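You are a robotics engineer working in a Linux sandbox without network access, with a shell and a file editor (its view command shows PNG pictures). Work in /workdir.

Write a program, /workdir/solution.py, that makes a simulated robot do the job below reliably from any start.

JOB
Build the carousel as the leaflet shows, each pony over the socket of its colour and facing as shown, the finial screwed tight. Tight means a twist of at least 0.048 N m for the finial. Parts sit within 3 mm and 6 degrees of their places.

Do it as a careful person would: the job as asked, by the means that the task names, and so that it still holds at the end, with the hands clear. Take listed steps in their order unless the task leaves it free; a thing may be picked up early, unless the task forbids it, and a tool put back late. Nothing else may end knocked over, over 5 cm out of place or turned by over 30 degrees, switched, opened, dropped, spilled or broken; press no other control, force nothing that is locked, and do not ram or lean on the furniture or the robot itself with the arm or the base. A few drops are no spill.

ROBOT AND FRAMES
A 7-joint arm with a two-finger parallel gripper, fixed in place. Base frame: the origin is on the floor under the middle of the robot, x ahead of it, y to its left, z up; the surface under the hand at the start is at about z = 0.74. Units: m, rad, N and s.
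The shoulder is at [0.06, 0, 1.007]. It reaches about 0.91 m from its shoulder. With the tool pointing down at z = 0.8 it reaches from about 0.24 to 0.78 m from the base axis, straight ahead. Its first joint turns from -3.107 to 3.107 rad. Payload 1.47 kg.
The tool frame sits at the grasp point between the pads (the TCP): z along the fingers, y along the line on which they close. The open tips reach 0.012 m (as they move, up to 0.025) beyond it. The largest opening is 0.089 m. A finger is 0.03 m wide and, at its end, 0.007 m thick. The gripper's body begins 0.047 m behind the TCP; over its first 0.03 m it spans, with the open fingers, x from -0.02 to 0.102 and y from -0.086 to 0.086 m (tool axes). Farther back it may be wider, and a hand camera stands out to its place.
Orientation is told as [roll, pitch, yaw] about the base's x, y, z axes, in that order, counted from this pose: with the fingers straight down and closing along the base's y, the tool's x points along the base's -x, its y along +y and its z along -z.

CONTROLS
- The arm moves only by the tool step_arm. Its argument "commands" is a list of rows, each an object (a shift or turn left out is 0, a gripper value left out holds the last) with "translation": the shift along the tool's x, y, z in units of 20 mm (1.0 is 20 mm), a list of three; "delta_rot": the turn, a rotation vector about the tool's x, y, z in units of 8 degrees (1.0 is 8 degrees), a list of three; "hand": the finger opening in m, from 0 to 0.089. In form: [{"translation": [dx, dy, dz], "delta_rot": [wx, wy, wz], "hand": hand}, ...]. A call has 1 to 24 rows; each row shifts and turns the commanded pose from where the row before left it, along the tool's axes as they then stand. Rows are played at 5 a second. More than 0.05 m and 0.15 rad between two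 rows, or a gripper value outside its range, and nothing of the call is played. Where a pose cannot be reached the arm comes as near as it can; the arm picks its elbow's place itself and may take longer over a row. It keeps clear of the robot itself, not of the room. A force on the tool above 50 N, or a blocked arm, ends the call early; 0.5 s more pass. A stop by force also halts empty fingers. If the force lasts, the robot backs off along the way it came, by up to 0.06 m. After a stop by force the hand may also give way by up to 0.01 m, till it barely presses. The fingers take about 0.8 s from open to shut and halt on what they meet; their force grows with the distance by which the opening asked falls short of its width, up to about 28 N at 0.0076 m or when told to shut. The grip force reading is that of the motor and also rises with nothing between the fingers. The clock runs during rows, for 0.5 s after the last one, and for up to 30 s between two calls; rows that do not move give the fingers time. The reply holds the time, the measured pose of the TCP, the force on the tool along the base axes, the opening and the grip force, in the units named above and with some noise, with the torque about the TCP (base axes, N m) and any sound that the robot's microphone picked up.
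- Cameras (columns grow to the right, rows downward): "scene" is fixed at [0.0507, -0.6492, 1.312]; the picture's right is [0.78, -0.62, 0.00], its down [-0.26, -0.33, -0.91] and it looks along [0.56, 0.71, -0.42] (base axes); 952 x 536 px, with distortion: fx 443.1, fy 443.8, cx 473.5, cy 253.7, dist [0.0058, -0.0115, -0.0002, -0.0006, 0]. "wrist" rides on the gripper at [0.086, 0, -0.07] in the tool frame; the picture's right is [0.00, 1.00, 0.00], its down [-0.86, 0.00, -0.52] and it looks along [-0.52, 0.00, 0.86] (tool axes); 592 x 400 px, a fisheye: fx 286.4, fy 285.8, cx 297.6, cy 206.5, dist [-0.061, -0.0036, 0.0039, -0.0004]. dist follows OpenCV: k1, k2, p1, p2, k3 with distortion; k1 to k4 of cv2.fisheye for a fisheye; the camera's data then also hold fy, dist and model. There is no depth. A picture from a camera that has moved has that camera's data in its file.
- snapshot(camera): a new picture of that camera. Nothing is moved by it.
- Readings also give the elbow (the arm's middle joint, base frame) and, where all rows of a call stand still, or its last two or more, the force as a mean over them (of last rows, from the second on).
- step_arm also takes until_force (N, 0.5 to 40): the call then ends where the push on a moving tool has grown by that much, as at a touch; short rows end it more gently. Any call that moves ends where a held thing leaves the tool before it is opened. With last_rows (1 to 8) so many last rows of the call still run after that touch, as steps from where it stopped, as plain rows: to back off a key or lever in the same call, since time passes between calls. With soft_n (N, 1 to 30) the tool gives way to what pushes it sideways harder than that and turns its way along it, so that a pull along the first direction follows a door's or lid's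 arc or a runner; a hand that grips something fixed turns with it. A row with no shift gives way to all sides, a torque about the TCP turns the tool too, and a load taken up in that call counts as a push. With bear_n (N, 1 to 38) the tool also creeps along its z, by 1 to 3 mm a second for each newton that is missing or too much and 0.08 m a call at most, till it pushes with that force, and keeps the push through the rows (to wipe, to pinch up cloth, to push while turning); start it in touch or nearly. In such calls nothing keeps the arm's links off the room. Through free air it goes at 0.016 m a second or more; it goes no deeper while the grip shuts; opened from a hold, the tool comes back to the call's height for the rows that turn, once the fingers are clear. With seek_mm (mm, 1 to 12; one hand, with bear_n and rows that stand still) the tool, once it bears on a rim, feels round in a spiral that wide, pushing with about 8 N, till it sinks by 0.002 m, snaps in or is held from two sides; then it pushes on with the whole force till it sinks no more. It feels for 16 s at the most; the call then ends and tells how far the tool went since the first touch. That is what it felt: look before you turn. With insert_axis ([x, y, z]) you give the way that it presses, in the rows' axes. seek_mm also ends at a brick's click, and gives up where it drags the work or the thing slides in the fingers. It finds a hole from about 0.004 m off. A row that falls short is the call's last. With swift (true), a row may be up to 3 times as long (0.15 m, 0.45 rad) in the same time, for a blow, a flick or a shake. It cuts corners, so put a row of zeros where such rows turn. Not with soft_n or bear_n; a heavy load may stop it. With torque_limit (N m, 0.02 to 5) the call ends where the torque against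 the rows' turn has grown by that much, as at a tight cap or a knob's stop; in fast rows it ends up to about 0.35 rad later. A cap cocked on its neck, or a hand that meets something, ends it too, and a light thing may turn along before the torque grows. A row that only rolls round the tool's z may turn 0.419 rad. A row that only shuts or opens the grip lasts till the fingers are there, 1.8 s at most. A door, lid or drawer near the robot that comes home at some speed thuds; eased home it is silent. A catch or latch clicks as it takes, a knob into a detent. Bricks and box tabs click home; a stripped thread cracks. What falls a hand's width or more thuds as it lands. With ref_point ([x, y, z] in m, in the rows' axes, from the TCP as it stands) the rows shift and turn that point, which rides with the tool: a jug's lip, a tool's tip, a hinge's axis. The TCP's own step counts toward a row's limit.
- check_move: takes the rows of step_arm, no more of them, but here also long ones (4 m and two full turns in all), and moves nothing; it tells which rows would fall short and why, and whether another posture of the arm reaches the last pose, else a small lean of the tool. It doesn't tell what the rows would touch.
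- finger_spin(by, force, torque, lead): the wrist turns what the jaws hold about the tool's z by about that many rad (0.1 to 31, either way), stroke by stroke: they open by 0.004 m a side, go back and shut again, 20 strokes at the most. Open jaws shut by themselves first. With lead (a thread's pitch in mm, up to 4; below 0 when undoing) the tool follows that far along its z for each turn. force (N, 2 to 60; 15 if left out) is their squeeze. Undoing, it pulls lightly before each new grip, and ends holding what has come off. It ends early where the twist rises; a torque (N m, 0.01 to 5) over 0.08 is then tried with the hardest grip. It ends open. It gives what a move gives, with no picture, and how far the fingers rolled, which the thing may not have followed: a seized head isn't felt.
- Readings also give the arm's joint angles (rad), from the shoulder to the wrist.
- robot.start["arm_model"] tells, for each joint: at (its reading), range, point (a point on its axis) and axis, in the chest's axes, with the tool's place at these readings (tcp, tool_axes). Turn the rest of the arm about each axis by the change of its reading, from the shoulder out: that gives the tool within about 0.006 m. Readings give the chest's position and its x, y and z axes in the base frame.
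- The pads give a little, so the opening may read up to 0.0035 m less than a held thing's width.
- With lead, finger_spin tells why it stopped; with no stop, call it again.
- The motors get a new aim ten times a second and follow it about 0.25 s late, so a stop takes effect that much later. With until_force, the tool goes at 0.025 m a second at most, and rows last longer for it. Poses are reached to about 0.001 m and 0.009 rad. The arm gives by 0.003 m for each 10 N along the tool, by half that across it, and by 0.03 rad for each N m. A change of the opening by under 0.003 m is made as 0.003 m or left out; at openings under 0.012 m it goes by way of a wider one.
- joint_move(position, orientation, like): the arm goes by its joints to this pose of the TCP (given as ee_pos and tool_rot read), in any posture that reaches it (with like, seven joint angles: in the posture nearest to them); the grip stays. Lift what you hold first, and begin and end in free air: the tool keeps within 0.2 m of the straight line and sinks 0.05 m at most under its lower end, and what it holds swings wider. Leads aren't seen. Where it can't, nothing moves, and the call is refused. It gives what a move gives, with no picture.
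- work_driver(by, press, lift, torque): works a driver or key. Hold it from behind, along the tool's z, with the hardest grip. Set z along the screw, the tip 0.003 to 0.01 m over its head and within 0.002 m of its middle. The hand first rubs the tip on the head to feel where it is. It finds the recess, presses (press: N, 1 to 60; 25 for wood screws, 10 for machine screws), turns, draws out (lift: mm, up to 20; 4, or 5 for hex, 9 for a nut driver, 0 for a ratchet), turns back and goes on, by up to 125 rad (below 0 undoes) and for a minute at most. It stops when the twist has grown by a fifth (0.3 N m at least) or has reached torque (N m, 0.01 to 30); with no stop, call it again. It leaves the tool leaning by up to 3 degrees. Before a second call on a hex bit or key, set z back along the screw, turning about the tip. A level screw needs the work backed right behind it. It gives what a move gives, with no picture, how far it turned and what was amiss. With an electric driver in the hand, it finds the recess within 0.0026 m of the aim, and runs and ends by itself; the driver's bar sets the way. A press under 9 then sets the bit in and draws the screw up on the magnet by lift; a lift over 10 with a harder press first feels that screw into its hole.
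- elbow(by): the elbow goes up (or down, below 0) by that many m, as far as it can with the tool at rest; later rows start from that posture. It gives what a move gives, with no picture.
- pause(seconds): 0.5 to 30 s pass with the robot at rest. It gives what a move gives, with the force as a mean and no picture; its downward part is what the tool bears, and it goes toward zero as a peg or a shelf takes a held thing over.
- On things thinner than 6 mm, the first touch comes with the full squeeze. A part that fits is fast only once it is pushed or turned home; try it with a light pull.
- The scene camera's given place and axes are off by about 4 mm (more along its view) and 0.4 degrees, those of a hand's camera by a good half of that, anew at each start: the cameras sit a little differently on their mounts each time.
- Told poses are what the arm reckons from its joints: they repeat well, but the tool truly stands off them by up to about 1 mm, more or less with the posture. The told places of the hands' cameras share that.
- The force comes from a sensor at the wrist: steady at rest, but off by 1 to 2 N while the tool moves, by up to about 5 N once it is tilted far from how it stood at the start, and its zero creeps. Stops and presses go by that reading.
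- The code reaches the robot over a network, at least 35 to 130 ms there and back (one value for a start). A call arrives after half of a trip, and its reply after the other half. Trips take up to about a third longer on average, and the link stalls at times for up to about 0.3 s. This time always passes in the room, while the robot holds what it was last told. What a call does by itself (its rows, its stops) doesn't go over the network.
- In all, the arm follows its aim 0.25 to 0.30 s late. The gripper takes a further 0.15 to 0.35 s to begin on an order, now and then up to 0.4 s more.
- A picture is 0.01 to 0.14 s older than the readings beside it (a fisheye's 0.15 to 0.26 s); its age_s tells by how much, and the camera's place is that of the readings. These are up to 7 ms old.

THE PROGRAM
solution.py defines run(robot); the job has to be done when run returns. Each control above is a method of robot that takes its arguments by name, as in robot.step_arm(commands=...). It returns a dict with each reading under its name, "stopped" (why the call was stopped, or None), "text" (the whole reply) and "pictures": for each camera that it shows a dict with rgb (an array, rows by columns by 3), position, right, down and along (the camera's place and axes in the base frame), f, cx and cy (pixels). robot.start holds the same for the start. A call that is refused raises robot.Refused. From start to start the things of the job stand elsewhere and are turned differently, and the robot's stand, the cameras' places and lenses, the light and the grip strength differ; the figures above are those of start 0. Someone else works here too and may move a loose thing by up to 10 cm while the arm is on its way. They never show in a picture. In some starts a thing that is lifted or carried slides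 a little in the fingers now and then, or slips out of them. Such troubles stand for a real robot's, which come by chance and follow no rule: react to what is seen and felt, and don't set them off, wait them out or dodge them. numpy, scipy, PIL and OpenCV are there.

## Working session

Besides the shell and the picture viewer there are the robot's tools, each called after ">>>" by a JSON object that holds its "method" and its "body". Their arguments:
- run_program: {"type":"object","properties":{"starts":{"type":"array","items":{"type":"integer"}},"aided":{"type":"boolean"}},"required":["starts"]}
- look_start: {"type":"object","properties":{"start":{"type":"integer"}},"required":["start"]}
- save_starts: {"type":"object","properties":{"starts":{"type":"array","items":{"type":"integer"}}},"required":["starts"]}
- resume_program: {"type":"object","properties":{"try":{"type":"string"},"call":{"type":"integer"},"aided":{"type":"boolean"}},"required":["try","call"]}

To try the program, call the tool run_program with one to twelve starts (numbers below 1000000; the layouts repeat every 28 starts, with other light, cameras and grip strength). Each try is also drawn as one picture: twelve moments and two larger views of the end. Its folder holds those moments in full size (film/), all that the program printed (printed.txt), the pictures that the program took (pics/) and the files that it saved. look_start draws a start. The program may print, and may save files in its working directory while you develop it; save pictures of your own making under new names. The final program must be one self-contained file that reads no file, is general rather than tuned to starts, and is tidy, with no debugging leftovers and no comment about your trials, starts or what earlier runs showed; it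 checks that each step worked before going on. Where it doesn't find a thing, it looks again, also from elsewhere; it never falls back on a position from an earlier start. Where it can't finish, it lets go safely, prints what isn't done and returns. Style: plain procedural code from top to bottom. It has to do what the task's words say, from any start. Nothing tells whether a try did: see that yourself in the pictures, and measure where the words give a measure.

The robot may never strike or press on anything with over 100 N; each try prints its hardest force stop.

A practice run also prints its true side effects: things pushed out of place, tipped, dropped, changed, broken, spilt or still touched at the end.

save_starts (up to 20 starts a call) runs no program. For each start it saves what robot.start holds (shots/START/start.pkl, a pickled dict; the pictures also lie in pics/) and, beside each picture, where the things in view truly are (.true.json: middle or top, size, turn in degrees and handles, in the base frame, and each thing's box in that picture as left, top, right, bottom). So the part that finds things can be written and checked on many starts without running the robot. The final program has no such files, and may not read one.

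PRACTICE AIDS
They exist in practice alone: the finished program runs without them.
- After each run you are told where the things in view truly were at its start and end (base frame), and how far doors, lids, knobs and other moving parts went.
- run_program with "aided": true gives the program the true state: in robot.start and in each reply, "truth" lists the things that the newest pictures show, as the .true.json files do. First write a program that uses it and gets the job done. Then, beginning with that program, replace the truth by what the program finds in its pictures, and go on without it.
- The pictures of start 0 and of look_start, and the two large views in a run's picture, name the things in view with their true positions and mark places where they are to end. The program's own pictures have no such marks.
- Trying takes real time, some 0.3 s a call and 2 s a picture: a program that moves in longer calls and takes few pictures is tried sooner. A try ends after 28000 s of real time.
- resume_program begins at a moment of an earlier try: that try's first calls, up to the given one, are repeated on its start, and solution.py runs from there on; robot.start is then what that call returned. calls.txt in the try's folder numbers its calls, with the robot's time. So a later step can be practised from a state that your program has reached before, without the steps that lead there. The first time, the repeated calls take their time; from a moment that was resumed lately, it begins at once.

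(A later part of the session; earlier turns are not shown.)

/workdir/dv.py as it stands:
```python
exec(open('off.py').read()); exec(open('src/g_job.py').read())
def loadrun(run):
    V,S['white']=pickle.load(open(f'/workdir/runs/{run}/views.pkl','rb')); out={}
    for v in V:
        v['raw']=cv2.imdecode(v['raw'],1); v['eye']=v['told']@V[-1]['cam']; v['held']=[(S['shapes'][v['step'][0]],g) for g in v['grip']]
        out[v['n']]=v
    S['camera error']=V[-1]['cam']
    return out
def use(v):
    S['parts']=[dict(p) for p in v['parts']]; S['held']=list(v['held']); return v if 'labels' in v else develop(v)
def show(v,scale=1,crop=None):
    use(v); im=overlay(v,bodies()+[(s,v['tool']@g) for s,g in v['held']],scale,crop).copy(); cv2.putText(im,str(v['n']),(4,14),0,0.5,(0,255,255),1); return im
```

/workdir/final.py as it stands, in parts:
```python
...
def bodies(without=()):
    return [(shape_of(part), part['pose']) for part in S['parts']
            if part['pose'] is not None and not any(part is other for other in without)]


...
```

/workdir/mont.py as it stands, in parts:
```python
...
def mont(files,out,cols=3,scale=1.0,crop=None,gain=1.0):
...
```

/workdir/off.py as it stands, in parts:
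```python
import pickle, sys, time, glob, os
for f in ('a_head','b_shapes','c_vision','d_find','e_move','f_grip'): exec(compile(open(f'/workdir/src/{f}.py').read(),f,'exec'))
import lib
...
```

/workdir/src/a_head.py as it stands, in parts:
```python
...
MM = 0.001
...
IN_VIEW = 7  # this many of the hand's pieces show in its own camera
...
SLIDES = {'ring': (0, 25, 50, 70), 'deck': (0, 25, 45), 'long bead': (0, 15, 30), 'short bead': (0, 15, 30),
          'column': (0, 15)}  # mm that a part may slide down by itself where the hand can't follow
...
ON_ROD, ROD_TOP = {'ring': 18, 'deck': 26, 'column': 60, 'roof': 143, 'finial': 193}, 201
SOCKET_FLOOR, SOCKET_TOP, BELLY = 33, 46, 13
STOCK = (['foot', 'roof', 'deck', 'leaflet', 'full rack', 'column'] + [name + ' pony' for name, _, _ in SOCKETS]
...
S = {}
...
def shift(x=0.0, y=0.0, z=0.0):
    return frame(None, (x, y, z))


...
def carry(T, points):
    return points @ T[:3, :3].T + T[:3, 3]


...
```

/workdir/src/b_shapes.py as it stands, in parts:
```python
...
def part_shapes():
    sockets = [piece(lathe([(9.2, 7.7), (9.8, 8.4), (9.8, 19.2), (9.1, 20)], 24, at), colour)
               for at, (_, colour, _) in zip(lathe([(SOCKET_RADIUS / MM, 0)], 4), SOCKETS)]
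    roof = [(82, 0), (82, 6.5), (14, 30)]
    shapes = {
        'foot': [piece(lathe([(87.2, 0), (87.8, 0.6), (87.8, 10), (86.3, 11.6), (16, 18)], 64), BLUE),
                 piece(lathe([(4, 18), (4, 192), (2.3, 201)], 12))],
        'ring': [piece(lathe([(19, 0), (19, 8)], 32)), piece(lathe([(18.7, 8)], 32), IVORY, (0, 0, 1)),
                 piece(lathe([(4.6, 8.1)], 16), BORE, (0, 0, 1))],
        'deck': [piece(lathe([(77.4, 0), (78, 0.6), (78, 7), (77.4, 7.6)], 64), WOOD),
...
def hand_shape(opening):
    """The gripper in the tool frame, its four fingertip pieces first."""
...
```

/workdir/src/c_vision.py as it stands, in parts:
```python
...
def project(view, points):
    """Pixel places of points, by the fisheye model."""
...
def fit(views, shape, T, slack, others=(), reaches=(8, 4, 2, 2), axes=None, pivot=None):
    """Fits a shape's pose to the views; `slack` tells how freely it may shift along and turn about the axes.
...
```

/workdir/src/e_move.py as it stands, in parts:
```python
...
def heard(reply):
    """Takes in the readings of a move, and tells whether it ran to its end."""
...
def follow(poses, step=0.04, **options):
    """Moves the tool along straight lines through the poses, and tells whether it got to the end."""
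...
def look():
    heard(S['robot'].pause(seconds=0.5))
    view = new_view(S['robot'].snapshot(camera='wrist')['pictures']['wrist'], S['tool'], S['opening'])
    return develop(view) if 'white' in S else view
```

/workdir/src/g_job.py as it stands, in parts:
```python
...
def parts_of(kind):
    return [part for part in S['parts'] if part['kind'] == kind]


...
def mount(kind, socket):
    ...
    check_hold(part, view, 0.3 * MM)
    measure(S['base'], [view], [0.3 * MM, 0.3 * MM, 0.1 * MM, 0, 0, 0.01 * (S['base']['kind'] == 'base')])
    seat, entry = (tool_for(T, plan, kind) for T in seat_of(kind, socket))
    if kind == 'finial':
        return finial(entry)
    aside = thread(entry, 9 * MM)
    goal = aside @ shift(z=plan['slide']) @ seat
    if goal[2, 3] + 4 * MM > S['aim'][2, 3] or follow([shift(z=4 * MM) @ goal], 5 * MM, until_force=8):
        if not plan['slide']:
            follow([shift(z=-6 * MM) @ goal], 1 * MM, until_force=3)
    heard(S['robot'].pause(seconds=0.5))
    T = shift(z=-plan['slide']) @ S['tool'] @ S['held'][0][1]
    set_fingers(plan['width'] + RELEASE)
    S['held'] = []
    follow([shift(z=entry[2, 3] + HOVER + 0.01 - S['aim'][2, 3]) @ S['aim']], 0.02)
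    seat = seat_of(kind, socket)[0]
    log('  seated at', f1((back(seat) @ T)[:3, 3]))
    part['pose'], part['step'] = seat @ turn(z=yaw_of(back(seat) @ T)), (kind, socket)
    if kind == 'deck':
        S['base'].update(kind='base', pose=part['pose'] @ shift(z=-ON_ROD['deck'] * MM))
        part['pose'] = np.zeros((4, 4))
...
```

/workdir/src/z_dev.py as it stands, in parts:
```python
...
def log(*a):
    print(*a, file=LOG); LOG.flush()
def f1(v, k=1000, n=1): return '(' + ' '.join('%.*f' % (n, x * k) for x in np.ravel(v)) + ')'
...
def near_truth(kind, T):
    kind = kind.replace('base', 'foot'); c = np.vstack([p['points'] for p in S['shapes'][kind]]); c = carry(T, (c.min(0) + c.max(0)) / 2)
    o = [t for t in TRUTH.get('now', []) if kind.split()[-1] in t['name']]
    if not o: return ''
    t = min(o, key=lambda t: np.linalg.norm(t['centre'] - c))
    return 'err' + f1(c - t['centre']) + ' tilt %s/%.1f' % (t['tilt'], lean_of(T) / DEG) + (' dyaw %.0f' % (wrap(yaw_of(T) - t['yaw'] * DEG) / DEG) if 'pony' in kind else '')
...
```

```bash
cd /workdir && cat $(ls -d runs/* | tail -1)/log.txt
```

```text
cam (1.6 -1.0 -1.6) (-2.1 2.7 -2.0)
foot 0.95 | roof 0.83 | deck 0.84 | leaflet 0.55 | full ra 0.75 | column 0.64 | purple  0.86 | pink po 0.84 | green p 0.87 | yellow  0.79 | finial 0.84 | long be 0.82 | short b 0.87 | long be 0.73 | short b 0.81 | ring 0.65
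STEP ring None #54 t=93 real=70
  plan tilt -40 slide 0 org (12 -0 25) j7 (0.8 -0.2) 2.4s
  #65 measure ring True 0.87 174 d (0.5 -0.1 -0.1) 0.0 err(-0.1 -0.4 0.0) tilt 0/0.0
  #70 hold 0.72 88 d (0.2 -0.0 0.2) (-0.0 0.0 0.0) w 37.1 err(0.5 -1.2 -0.3) tilt 0/0.0
  #77 hold 0.34 89 d (0.1 0.0 -0.1) (-0.0 0.6 0.0) w 37.1 err(1.0 0.9 -0.8) tilt 0/0.6
  #77 measure foot True 1.00 51 d (-0.5 0.2 0.0) -0.0 err(-0.4 -0.4 0.6) tilt 0/0.0
  #82 step 10 3 z 0.7867 e (-1.0 0.1 5.9) F (0.0 0.6 1.1) w 37.1 stopped in row 7: the force on the tool changed by as much as was asked; the commanded pose now lies on the row's line, as far along as the tool got
  seated at (-0.8 0.6 -0.1)
  #89 measure foot True 1.00 117 d (-1.6 0.1 -0.0) 0.0 err(-0.0 -0.3 0.6) tilt 0/0.0
  #89 measure ring True 1.00 38 d (0.2 0.0 -0.7) -0.0 err(0.2 0.7 -0.6) tilt 0/0.0
STEP deck None #89 t=156 real=129
  plan tilt -40 slide 0 org (17 0 37) j7 (-1.1 -0.1) 1.5s
  #99 measure deck True 0.84 574 d (-0.2 -0.6 0.2) 0.1 err(1.0 -0.2 0.2) tilt 0/0.0
  #104 hold 0.49 304 d (0.0 0.2 0.1) (3.9 -0.2 4.7) w 30.4 err(0.4 -0.0 0.2) tilt 0/0.2
  #112 hold 0.44 313 d (0.9 -0.1 -0.8) (0.5 0.1 0.5) w 30.4 err(0.2 -0.3 0.2) tilt 0/0.1
  #112 measure foot True 1.00 51 d (-0.4 0.1 0.0) -0.0 err(-0.4 -0.2 0.6) tilt 0/0.0
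  #117 step 11 3 z 0.8044 e (-1.6 -0.2 6.1) F (0.1 0.4 0.4) w 30.4 stopped in row 8: the force on the tool changed by
  seated at (-1.5 0.7 0.1)
  #124 measure base True 0.89 289 d (-0.9 0.1 -0.0) -1.1 err(0.7 -0.1 0.6) tilt 0/0.0
STEP pole 0 #124 t=219 real=199
  plan tilt -0 slide 0 org (0 0 101) j7 (0.6 0.4) 1.4s
  #129 measure pole True 0.95 55 d (0.4 0.0 -0.0) -0.0 err(0.6 -0.5 -0.0) tilt 0/0.0
  #134 hold 0.87 55 d (-0.0 -0.2 0.0) (0.0 -0.0 0.0) w 8.2 err(0.8 -0.4 -0.0) tilt 0/0.0
  #141 hold 0.97 75 d (-0.1 0.2 -0.0) (-0.1 -0.0 -0.0) w 8.2 err(0.6 -0.8 -0.0) tilt 0/0.1
  #141 measure base True 0.87 260 d (-0.3 0.1 -0.0) 0.0 err(0.4 0.0 0.6) tilt 0/0.0
  #144 step 10 3 z 0.8751 e (0.4 -0.3 6.8) F (0.0 0.0 0.6) w 8.2 stopped in row 6: the force on the tool changed by
  seated at (0.3 -0.4 0.9)
  #151 measure base True 0.89 285 d (0.2 0.3 -0.0) 0.0 err(0.6 0.3 0.6) tilt 0/0.0
  #151 measure pole False 0.33 30 d (-0.0 -0.0 -0.0) 0.0 err(1.0 0.5 -1.9) tilt 0/0.2
STEP pole 1 #151 t=255 real=234
  plan tilt 5 slide 0 org (-8 0 100) j7 (0.7 0.1) 1.2s
  #156 measure pole True 0.92 50 d (0.4 0.0 -0.0) -0.0 err(1.2 -0.7 -0.0) tilt 0/0.0
  #161 hold 0.87 47 d (0.0 -0.3 0.0) (0.0 -0.0 0.0) w 8.2 err(0.0 -0.8 -0.0) tilt 0/0.0
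  #168 hold 0.90 67 d (0.1 0.3 0.2) (-0.1 -0.1 -0.0) w 8.2 err(0.5 0.2 0.1) tilt 0/0.2
  #168 measure base True 0.88 245 d (-0.2 0.0 -0.0) 0.1 err(0.4 0.3 0.6) tilt 0/0.0
  #172 step 11 3 z 0.8747 e (0.8 -0.2 6.6) F (0.3 0.4 0.9) w 8.2 stopped in row 7: the force on the tool changed by
  seated at (0.1 -0.0 0.8)
  #179 measure base True 0.93 275 d (-0.1 -0.2 -0.0) 0.9 err(0.3 0.1 0.6) tilt 0/0.0
  #179 measure pole True 0.65 37 d (0.0 -0.0 0.0) 0.0 err(0.5 -0.5 -1.9) tilt 0/0.4
  #179 measure pole False 0.37 30 d (-0.0 -0.0 -0.0) 0.0 err(0.6 0.4 -1.9) tilt 0/0.1
STEP pole 2 #179 t=292 real=270
  plan tilt 0 slide 0 org (0 -0 91) j7 (0.7 0.9) 0.8s
  #184 measure pole True 0.68 60 d (0.4 0.2 -0.0) -0.0 err(0.5 -1.1 -0.0) tilt 0/0.0
  #189 hold 0.58 50 d (-0.0 -0.2 0.0) (0.0 -0.0 0.0) w 8.2 err(0.8 -0.9 -0.0) tilt 0/0.0
  #196 hold 0.90 71 d (-0.0 -0.3 0.3) (0.0 -0.2 -0.0) w 8.2 err(1.2 -0.8 -0.3) tilt 0/0.2
  #196 measure base True 0.77 252 d (0.0 -0.2 -0.0) -0.1 err(0.3 -0.1 0.5) tilt 0/0.0
  #200 step 11 3 z 0.8648 e (0.3 0.4 7.0) F (0.7 -0.4 1.0) w 8.2 stopped in row 7: the force on the tool changed by
  seated at (-0.6 -0.0 1.2)
  #207 measure base True 0.88 265 d (0.4 -0.1 -0.0) 0.1 err(0.7 -0.2 0.5) tilt 0/0.0
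  #207 measure pole False 0.37 27 d (0.0 -0.0 -0.0) -0.0 err(0.2 0.1 -2.0) tilt 0/0.5
  #207 measure pole True 0.83 41 d (-0.0 0.0 0.0) 0.0 err(1.0 0.5 -2.0) tilt 0/0.4
  #207 measure pole True 1.00 44 d (-0.0 -0.0 0.0) -0.0 err(0.0 0.2 -2.0) tilt 0/0.3
STEP pole 3 #207 t=330 real=308
  plan tilt 0 slide 0 org (0 -0 91) j7 (0.0 -0.3) 0.7s
  #212 measure pole True 0.97 60 d (1.2 0.5 -0.0) -0.0 err(1.4 -0.2 -0.0) tilt 0/0.0
  #217 hold 0.76 49 d (-0.0 -0.0 0.0) (0.0 -0.0 0.0) w 8.2 err(1.6 -0.7 -0.0) tilt 0/0.0
  #224 hold 0.91 69 d (-0.4 0.5 0.4) (-0.1 -0.5 -0.0) w 8.2 err(1.2 -0.5 0.1) tilt 0/0.7
  #224 measure base True 0.78 244 d (0.1 -0.0 -0.0) -0.1 err(0.8 -0.2 0.5) tilt 0/0.0
  #228 step 10 3 z 0.8653 e (0.6 0.1 7.1) F (0.3 0.1 1.3) w 8.2 stopped in row 7: the force on the tool changed by
  seated at (0.2 0.6 1.2)
  #235 measure base True 0.92 257 d (0.1 0.2 -0.0) -0.4 err(0.8 0.1 0.4) tilt 0/0.0
  #235 measure pole True 0.80 40 d (0.0 -0.0 -0.0) -0.0 err(-0.2 -0.8 -2.1) tilt 0/0.3
  #235 measure pole False 0.42 26 d (-0.0 -0.0 -0.0) -0.0 err(0.3 -0.1 -2.1) tilt 0/0.1
  #235 measure pole True 0.87 45 d (0.0 0.0 -0.0) -0.0 err(1.1 -0.4 -2.1) tilt 0/0.2
  #235 measure pole True 0.94 35 d (0.0 -0.0 0.0) 0.0 err(0.3 -0.1 -2.1) tilt 0/0.2
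STEP long bead 0 #235 t=366 real=340
  plan tilt -10 slide 30 org (3 0 33) j7 (-0.5 -0.1) 3.7s
  #241 measure long bead True 1.00 56 d (0.7 0.2 0.0) -0.0 err(1.4 -0.4 0.0) tilt 0/0.0
  #246 hold 0.11 37 d (0.0 -0.1 0.0) (0.0 0.0 -0.0) w 17.5 err(0.5 0.1 -0.0) tilt 0/0.0
  #253 hold 0.87 39 d (0.8 0.1 0.7) (-0.0 0.2 0.0) w 17.5 err(0.3 -0.3 -0.5) tilt 0/0.3
  #253 measure base True 0.84 275 d (-0.1 0.1 -0.0) 0.4 err(0.7 0.1 0.4) tilt 0/0.0
  seated at (0.5 -0.1 4.7)
  #263 measure base True 0.92 253 d (-0.0 -0.1 -0.0) 0.5 err(0.7 0.1 0.4) tilt 0/0.0
  #263 measure pole True 0.79 29 d (-0.0 0.0 0.0) 0.0 err(-0.1 -0.7 -2.1) tilt 0/0.8
  #263 measure pole False 0.43 30 d (0.0 -0.0 -0.0) 0.0 err(0.1 0.5 -2.1) tilt 0/0.4
  #263 measure pole True 0.91 46 d (0.0 0.0 -0.0) -0.0 err(0.5 -0.5 -2.1) tilt 0/0.6
  #263 measure pole True 0.82 34 d (0.0 0.0 -0.0) 0.0 err(0.5 -0.4 -2.1) tilt 0/0.2
  #263 measure long bead True 0.84 25 d (-0.0 -0.2 0.3) -0.0 err(0.4 0.7 -0.8) tilt 0/0.0
STEP short bead 1 #263 t=409 real=378
  plan tilt 5 slide 30 org (-1 0 28) j7 (1.6 2.2) 1.9s
  #269 measure short bead True 0.88 40 d (-0.6 -0.6 -0.0) -0.0 err(-0.3 -0.4 -0.0) tilt 0/0.0
  #274 hold 0.53 38 d (0.1 -0.0 0.1) (0.0 0.0 0.0) w 17.5 err(-0.2 0.3 -0.1) tilt 1/0.0
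  #277 step 17  z 0.9302 e (-18.1 -270.2 2.3) F (0.6 0.3 0.4) w 0.0 stopped in row 8: the held thing left the tool; the commanded pose is now the measured one
  #277 SOUND heard: thud
ile "solution.py", line 1123, in run
    _run(Spy(robot))
    ~~~~^^^^^^^^^^^^
  File "solution.py", line 1058, in run
    mount(kind, socket)
    ~~~~~^^^^^^^^^^^^^^
  File "solution.py", line 1098, in g
    r = f(*a, **k)
  File "solution.py", line 1025, in mount
    travel(shift(z=HOVER) @ tool_for(entry, plan, kind))
    ~~~~~~^^^^^^^^^^^^^^^^^^^^^^^^^^^^^^^^^^^^^^^^^^^^^^
  File "solution.py", line 750, in travel
    raise RuntimeError('stopped on the way')
RuntimeError: stopped on the way

END t=434 real=395
```

```bash
cd /workdir && python3 - <<'E'
exec(open('/workdir/dv.py').read())
V=loadrun('009_start0')
def hands(v,s,crop):
    im=show(v,s).copy()
    for p in hand_shape(v['opening'])[:IN_VIEW]:
        cv2.polylines(im,[cv2.convexHull((project(v,carry(v['tool'],p['skin']))*s).astype(np.int32))],True,(255,255,0),1)
    return cv2.resize(im[crop[1]*s:crop[3]*s,crop[0]*s:crop[2]*s],(480,480),interpolation=cv2.INTER_AREA)
for v in V.values(): v['raw']=np.clip(v['raw'],0,255)
ims=[hands(V[n],3,c) for n,c in ((77,(196,170,396,370)),(104,(110,50,460,400)),(246,(216,160,376,320)),(274,(216,160,376,320)),(151,(196,60,396,260)),(253,(196,130,396,330)))]
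mont([(255*(i/255.)**0.7).astype(np.uint8) for i in ims],'v/a.png',3)
E
```

```text
(no output)
```

View /workdir/v/a.png

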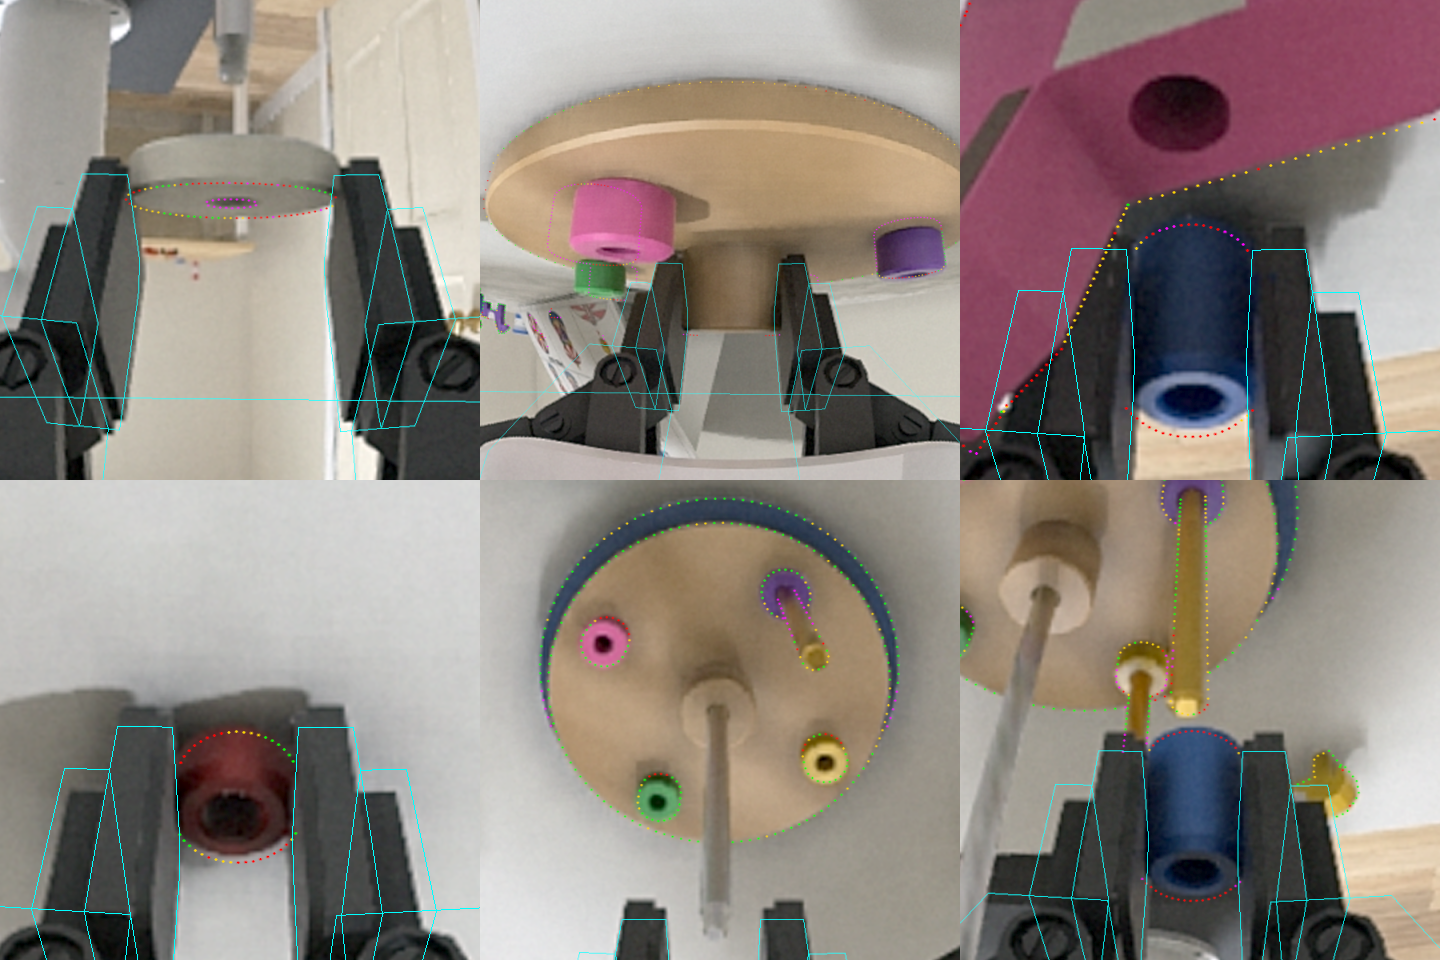

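```bash
cd /workdir && cat > ed.py <<'E'
def sub(f,a,b):
    f='/workdir/src/'+f; s=open(f).read(); assert a in s,(f,a); open(f,'w').write(s.replace(a,b))
def cut(f,a,b,new):
    f='/workdir/src/'+f; s=open(f).read(); i=s.index(a); j=s.index(b,i) if b else len(s); open(f,'w').write(s[:i]+new+s[j:])
A,B,C,D,E,F,G,H,Z='a_head.py b_shapes.py c_vision.py d_find.py e_move.py f_grip.py g_job.py h_build.py z_dev.py'.split()
E
python3 - <<'E'
from ed import *
sub(A,"BELLY = 33, 46, 13","BELLY = 35, 46.6, 13")
sub(B,"(9.8, 19.2), (9.1, 20)","(9.8, 19.6), (9.1, 20.4)")
sub(G,"        if not plan['slide']:\n","        if kind in ('column', 'roof'):\n")
sub(G,"follow([shift(z=-6 * MM) @ goal], 1 * MM, until_force=3)\n","follow([shift(z=-6 * MM) @ goal], 1 * MM, until_force=3)\n        else:\n            follow([shift(z=0.5 * MM) @ goal], 1.5 * MM, until_force=3)\n")
sub(Z,"kind.split()[-1] in t['name']]","kind.split()[-1].replace('roof', 'canopy') in t['name']]")
E
cat > x.py <<'E'
STEPS = STEPS[:2] + STEPS[-3:]
SLIDES['column'] = (0,)
def finial(entry):
    global VERBOSE
    VERBOSE = True
    follow([shift(z=4 * MM) @ entry])
    follow([shift(z=-14 * MM) @ entry], 0.8 * MM, until_force=2)
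    log('entry z', entry[2, 3], 'org', f1((S['tool'] @ S['held'][0][1])[:3, 3] - S['base']['pose'][:3, 3]))
    look()
    for i in range(4):
        r = S['robot'].finger_spin(by=6.3, force=15, torque=0.065, lead=1.25); heard(r)
        S['held'] = []; look()
        log([(t['name'], t['centre'], t['yaw']) for t in TRUTH['now'] if t['centre'][2] > 0.8])
    S['aim'] = S['tool']
    follow([shift(z=0.05) @ S['aim']]); look()
E
./build.sh x.py
```

```text
1147 solution.py
```

>>> {"method": "run_program", "body": {"starts": [0], "aided": true}}

```text
start 0: the program ran to its end; ended at 463 s after 222 calls; force stops 0; side effects: none; picture: runs/010_start0/film.png
truly, at the start (base frame, m): carousel foot middle [0.475, -0.046, 0.84], turned 177.0 degrees; bearing ring middle [0.643, 0.067, 0.744], turned 26.0 degrees; carousel deck middle [0.656, 0.293, 0.757], turned 166.0 degrees; carousel pole middle [0.582, -0.204, 0.797], turned -97.0 degrees; short bead middle [0.467, -0.373, 0.746], turned 71.0 degrees; wooden pony middle [0.324, -0.283, 0.768], turned 97.0 degrees; carousel pole middle [0.577, -0.247, 0.797], turned -97.0 degrees; long bead middle [0.644, -0.204, 0.754], turned -9.0 degrees; wooden pony middle [0.616, -0.084, 0.768], turned -61.0 degrees; carousel pole middle [0.571, -0.291, 0.797], turned -97.0 degrees; short bead middle [0.395, -0.327, 0.746], turned 172.0 degrees; wooden pony middle [0.297, -0.126, 0.768], turned 118.0 degrees; carousel pole middle [0.566, -0.335, 0.797], turned -97.0 degrees; long bead middle [0.271, -0.273, 0.754], turned -180.0 degrees; wooden pony middle [0.707, -0.388, 0.768], turned 44.0 degrees; striped column middle [0.512, 0.252, 0.781], turned -144.0 degrees
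truly, at the end (base frame, m): carousel foot middle [0.473, -0.046, 0.84], turned 177.0 degrees; carousel deck middle [0.472, -0.046, 0.783], turned 21.0 degrees; carousel pole middle [0.582, -0.204, 0.797], turned -97.0 degrees; short bead middle [0.467, -0.373, 0.746], turned 71.0 degrees; wooden pony middle [0.324, -0.283, 0.768], turned 97.0 degrees; carousel pole middle [0.577, -0.247, 0.797], turned -97.0 degrees; long bead middle [0.644, -0.204, 0.754], turned -9.0 degrees; wooden pony middle [0.616, -0.084, 0.768], turned -61.0 degrees; carousel pole middle [0.571, -0.291, 0.797], turned -97.0 degrees; short bead middle [0.395, -0.327, 0.746], turned 172.0 degrees; wooden pony middle [0.297, -0.126, 0.768], turned 118.0 degrees; carousel pole middle [0.566, -0.335, 0.797], turned -97.0 degrees; long bead middle [0.271, -0.273, 0.754], turned -180.0 degrees; wooden pony middle [0.707, -0.388, 0.768], turned 44.0 degrees; striped column middle [0.473, -0.046, 0.841], turned -116.0 degrees; striped canopy middle [0.473, -0.046, 0.908], turned -129.0 degrees
```

```bash
cd /workdir && sed -n '/STEP column/,$p' $(ls -d runs/* | tail -1)/log.txt
```

```text
STEP column None #124 t=223 real=152
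  plan tilt -35 slide 0 org (34 0 69) j7 (0.6 -0.1) 1.0s
  #133 measure column True 0.89 290 d (0.5 0.1 -0.0) 0.4 err(1.3 -0.5 0.5) tilt 0/0.0
  #138 hold 0.88 120 d (-0.1 0.1 0.1) (0.1 -0.1 0.2) w 30.4 err(1.3 -0.4 -0.5) tilt 0/0.1
  #145 hold 0.95 120 d (-0.8 0.1 0.7) (0.5 -0.7 0.7) w 30.4 err(0.9 0.2 -0.6) tilt 0/0.6
  #145 measure base True 0.87 120 d (-0.4 0.2 0.0) -0.4 err(-0.2 0.2 0.6) tilt 0/0.0
  #150 step 11 3 z 0.8765 e (1.3 -0.3 6.0) F (1.1 -0.9 0.4) w 30.4 stopped in row 6: the force on the tool changed by
  seated at (0.2 1.1 0.2)
  #157 measure base True 0.90 269 d (0.5 0.0 -0.0) 0.2 err(0.3 0.2 0.6) tilt 0/0.0
  #157 measure column True 0.90 80 d (0.1 -0.1 -0.6) -0.8 err(0.6 0.2 0.0) tilt 0/0.2
STEP roof None #157 t=272 real=196
  plan tilt 0 slide 0 org (-0 -0 56) j7 (-0.0 -0.2) 0.8s
  #162 measure roof True 0.97 523 d (0.2 0.5 -0.0) 0.0 
  #167 hold 0.86 467 d (-0.3 0.7 0.1) (-0.0 -0.3 -0.0) w 28.9 
  #174 hold 0.90 462 d (0.6 -0.4 0.5) (-0.0 0.1 -0.1) w 28.9 
  #174 measure base True 0.70 43 d (0.2 -0.0 0.0) -0.0 err(0.5 0.2 0.6) tilt 0/0.0
  #178 step 10 3 z 0.9392 e (0.5 -0.1 5.1) F (0.0 0.2 0.2) w 28.9 stopped in row 7: the force on the tool changed by
  seated at (0.3 0.6 -0.9)
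  #185 measure base True 0.93 71 d (0.0 -0.3 0.0) -1.0 err(0.5 -0.1 0.6) tilt 0/0.0
  #185 measure roof True 0.97 474 d (0.1 0.2 -0.4) 0.9 
STEP finial None #185 t=313 real=231
  plan tilt 0 slide 0 org (0 -0 28) j7 (0.1 0.1) 0.3s
  #191 measure finial True 0.96 57 d (-0.3 0.1 0.0) -0.0 
  #196 hold 0.86 70 d (0.1 0.3 0.1) (-0.0 0.0 -0.0) w 25.4 
  #203 hold 0.86 71 d (0.1 -0.0 0.1) (0.0 -0.2 0.0) w 25.4 
  #203 measure base True 0.90 29 d (0.1 -0.1 0.0) -0.0 err(0.6 -0.1 0.6) tilt 0/0.0
  #204 step 1  z 0.9734 e (0.0 0.5 -0.2) F (0.1 0.2 0.3) w 25.4 
  #205 step 23 2 z 0.9685 e (-0.1 -0.1 12.9) F (-1.3 -0.6 0.5) w 25.4 stopped in row 8: the force on the tool changed by
entry z 0.969623195974059 org (-0.3 -0.1 199.9)
  #206 paus 0  z 0.9686 e (0.0 0.1 0.1) F (-1.4 -0.5 0.4) w 25.4 
  #208 fing 0  z 0.9679 e (0.0 -0.2 -0.6) F (0.3 0.2 0.1) w 38.2 
clock: 368.5
ee_pos: [0.4734, -0.0462, 0.9679]
tool_rot: [-0.009, 0.005, 2.95]
ft_force: [0.3, 0.2, 0.1]
mean force: [0.33, -0.01, 0.17]
torque: [-0.02, 0.05, -0.01]
grip_width: 0.0382
grasp_force: 0.2
joint angles: [-0.077, -0.18, -0.037, 2.234, 0.002, 1.082, 0.077]
elbow: [0.0589, -0.002, 1.3049]
chest position: [-0.0, 0.0, 1.0069]
chest axes: [[1.0, 0.0, 0.0], [0.0, 1.0, 0.0], [0.0, 0.0, 1.0]]
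fingers rolled: 6.301
strokes: 4
  #209 paus 0  z 0.9679 e (-0.1 -0.2 -0.6) F (0.2 0.1 0.1) w 38.2 
[('carousel foot', [0.473, -0.046, 0.84], 177.0), ('striped column', [0.473, -0.046, 0.841], -116.0)]
  #211 fing 0  z 0.9666 e (-0.9 -0.2 -1.9) F (0.2 0.2 0.4) w 38.2 
clock: 398.6
ee_pos: [0.4725, -0.0462, 0.9666]
tool_rot: [-0.014, 0.005, 2.925]
ft_force: [0.2, 0.2, 0.4]
mean force: [0.35, 0.26, 0.38]
torque: [-0.03, 0.04, 0.0]
grip_width: 0.0382
grasp_force: 0.1
joint angles: [-0.065, -0.182, -0.049, 2.239, 0.003, 1.077, 0.099]
elbow: [0.058, -0.0029, 1.305]
chest position: [-0.0, 0.0, 1.0069]
chest axes: [[1.0, 0.0, 0.0], [0.0, 1.0, 0.0], [0.0, 0.0, 1.0]]
fingers rolled: 6.301
strokes: 4
  #212 paus 0  z 0.9666 e (-0.9 -0.2 -1.9) F (0.3 0.5 0.4) w 38.2 
[('carousel foot', [0.473, -0.046, 0.84], 177.0), ('striped column', [0.473, -0.046, 0.841], -116.0)]
  #214 fing 0  z 0.9660 e (-1.0 -0.3 -2.5) F (0.4 0.2 0.4) w 38.2 
clock: 429.3
ee_pos: [0.4724, -0.0463, 0.966]
tool_rot: [-0.024, 0.007, 2.904]
ft_force: [0.4, 0.2, 0.4]
mean force: [0.4, 0.22, 0.3]
torque: [-0.04, 0.06, -0.01]
grip_width: 0.0382
grasp_force: 0.0
joint angles: [-0.058, -0.185, -0.061, 2.246, 0.014, 1.07, 0.112]
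elbow: [0.058, -0.0029, 1.305]
chest position: [-0.0, 0.0, 1.0069]
chest axes: [[1.0, 0.0, 0.0], [0.0, 1.0, 0.0], [0.0, 0.0, 1.0]]
fingers rolled: 6.301
strokes: 4
  #215 paus 0  z 0.9660 e (-1.0 -0.3 -2.5) F (0.6 0.2 0.2) w 38.2 
[('carousel foot', [0.473, -0.046, 0.84], 177.0), ('striped column', [0.473, -0.046, 0.841], -116.0)]
  #217 fing 0  z 0.9642 e (-0.2 -0.7 -4.3) F (0.2 -0.3 0.4) w 38.2 
clock: 459.8
ee_pos: [0.4732, -0.0467, 0.9642]
tool_rot: [-0.038, 0.011, 2.888]
ft_force: [0.2, -0.3, 0.4]
mean force: [0.28, -0.21, 0.46]
torque: [0.03, 0.04, -0.01]
grip_width: 0.0382
grasp_force: 0.0
joint angles: [-0.058, -0.185, -0.07, 2.251, 0.028, 1.059, 0.113]
elbow: [0.0571, -0.0042, 1.305]
chest position: [-0.0, 0.0, 1.0069]
chest axes: [[1.0, 0.0, 0.0], [0.0, 1.0, 0.0], [0.0, 0.0, 1.0]]
fingers rolled: 6.301
strokes: 4
  #218 paus 0  z 0.9642 e (-0.2 -0.6 -4.3) F (0.3 -0.1 0.5) w 38.2 
[('carousel foot', [0.473, -0.046, 0.84], 177.0), ('striped column', [0.473, -0.046, 0.841], -116.0)]
  #220 step 2  z 1.0147 e (-0.5 -0.3 0.5) F (0.5 -0.3 0.5) w 38.2 
  #221 paus 0  z 1.0144 e (-0.4 -0.4 0.2) F (0.4 -0.1 0.1) w 38.2 
END t=463 real=447
```

```bash
cd /workdir && python3 - <<'E'
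exec(open('/workdir/dv.py').read())
V=loadrun('010_start0'); print([n for n in V if n>190])
ims=[]
for n in [n for n in V if n>=203]:
    v=V[n]; use(v); c=carry(parts_of('base')[0]['pose'],np.array([0,0,.2])); u=project(v,c).astype(int)
    im=cv2.resize(np.clip(v['rgb']*1.2,0,255).astype(np.uint8)[u[1]-60:u[1]+70,u[0]-55:u[0]+55,::-1],None,fx=3,fy=3,interpolation=cv2.INTER_CUBIC)
    cv2.putText(im,str(n),(4,14),0,0.5,(0,255,255),1); ims.append(im)
    if n>205:
        T,sh,k=fit([v],S['shapes']['finial'],parts_of('base')[0]['pose']@shift(z=.198),[.1*MM,.1*MM,5*MM,0,0,0],bodies()); print(n,(T[:3,3]-parts_of('base')[0]['pose'][:3,3])*1000,sh,k)
mont(ims,'v/a.png',4)
E
```

```text
[191, 196, 203, 207, 210, 213, 216, 219, 222]
207 [ -0.01  -0.02 200.07] 0.8169014084507042 71
210 [ -0.02  -0.11 198.93] 0.9166666666666666 84
213 [ -0.05  -0.16 198.22] 0.8823529411764706 85
216 [ -0.04  -0.12 197.63] 0.9411764705882353 85
219 [ -0.06  -0.13 196.53] 0.9529411764705882 85
222 [ -0.03  -0.08 196.28] 0.9672131147540983 61
```

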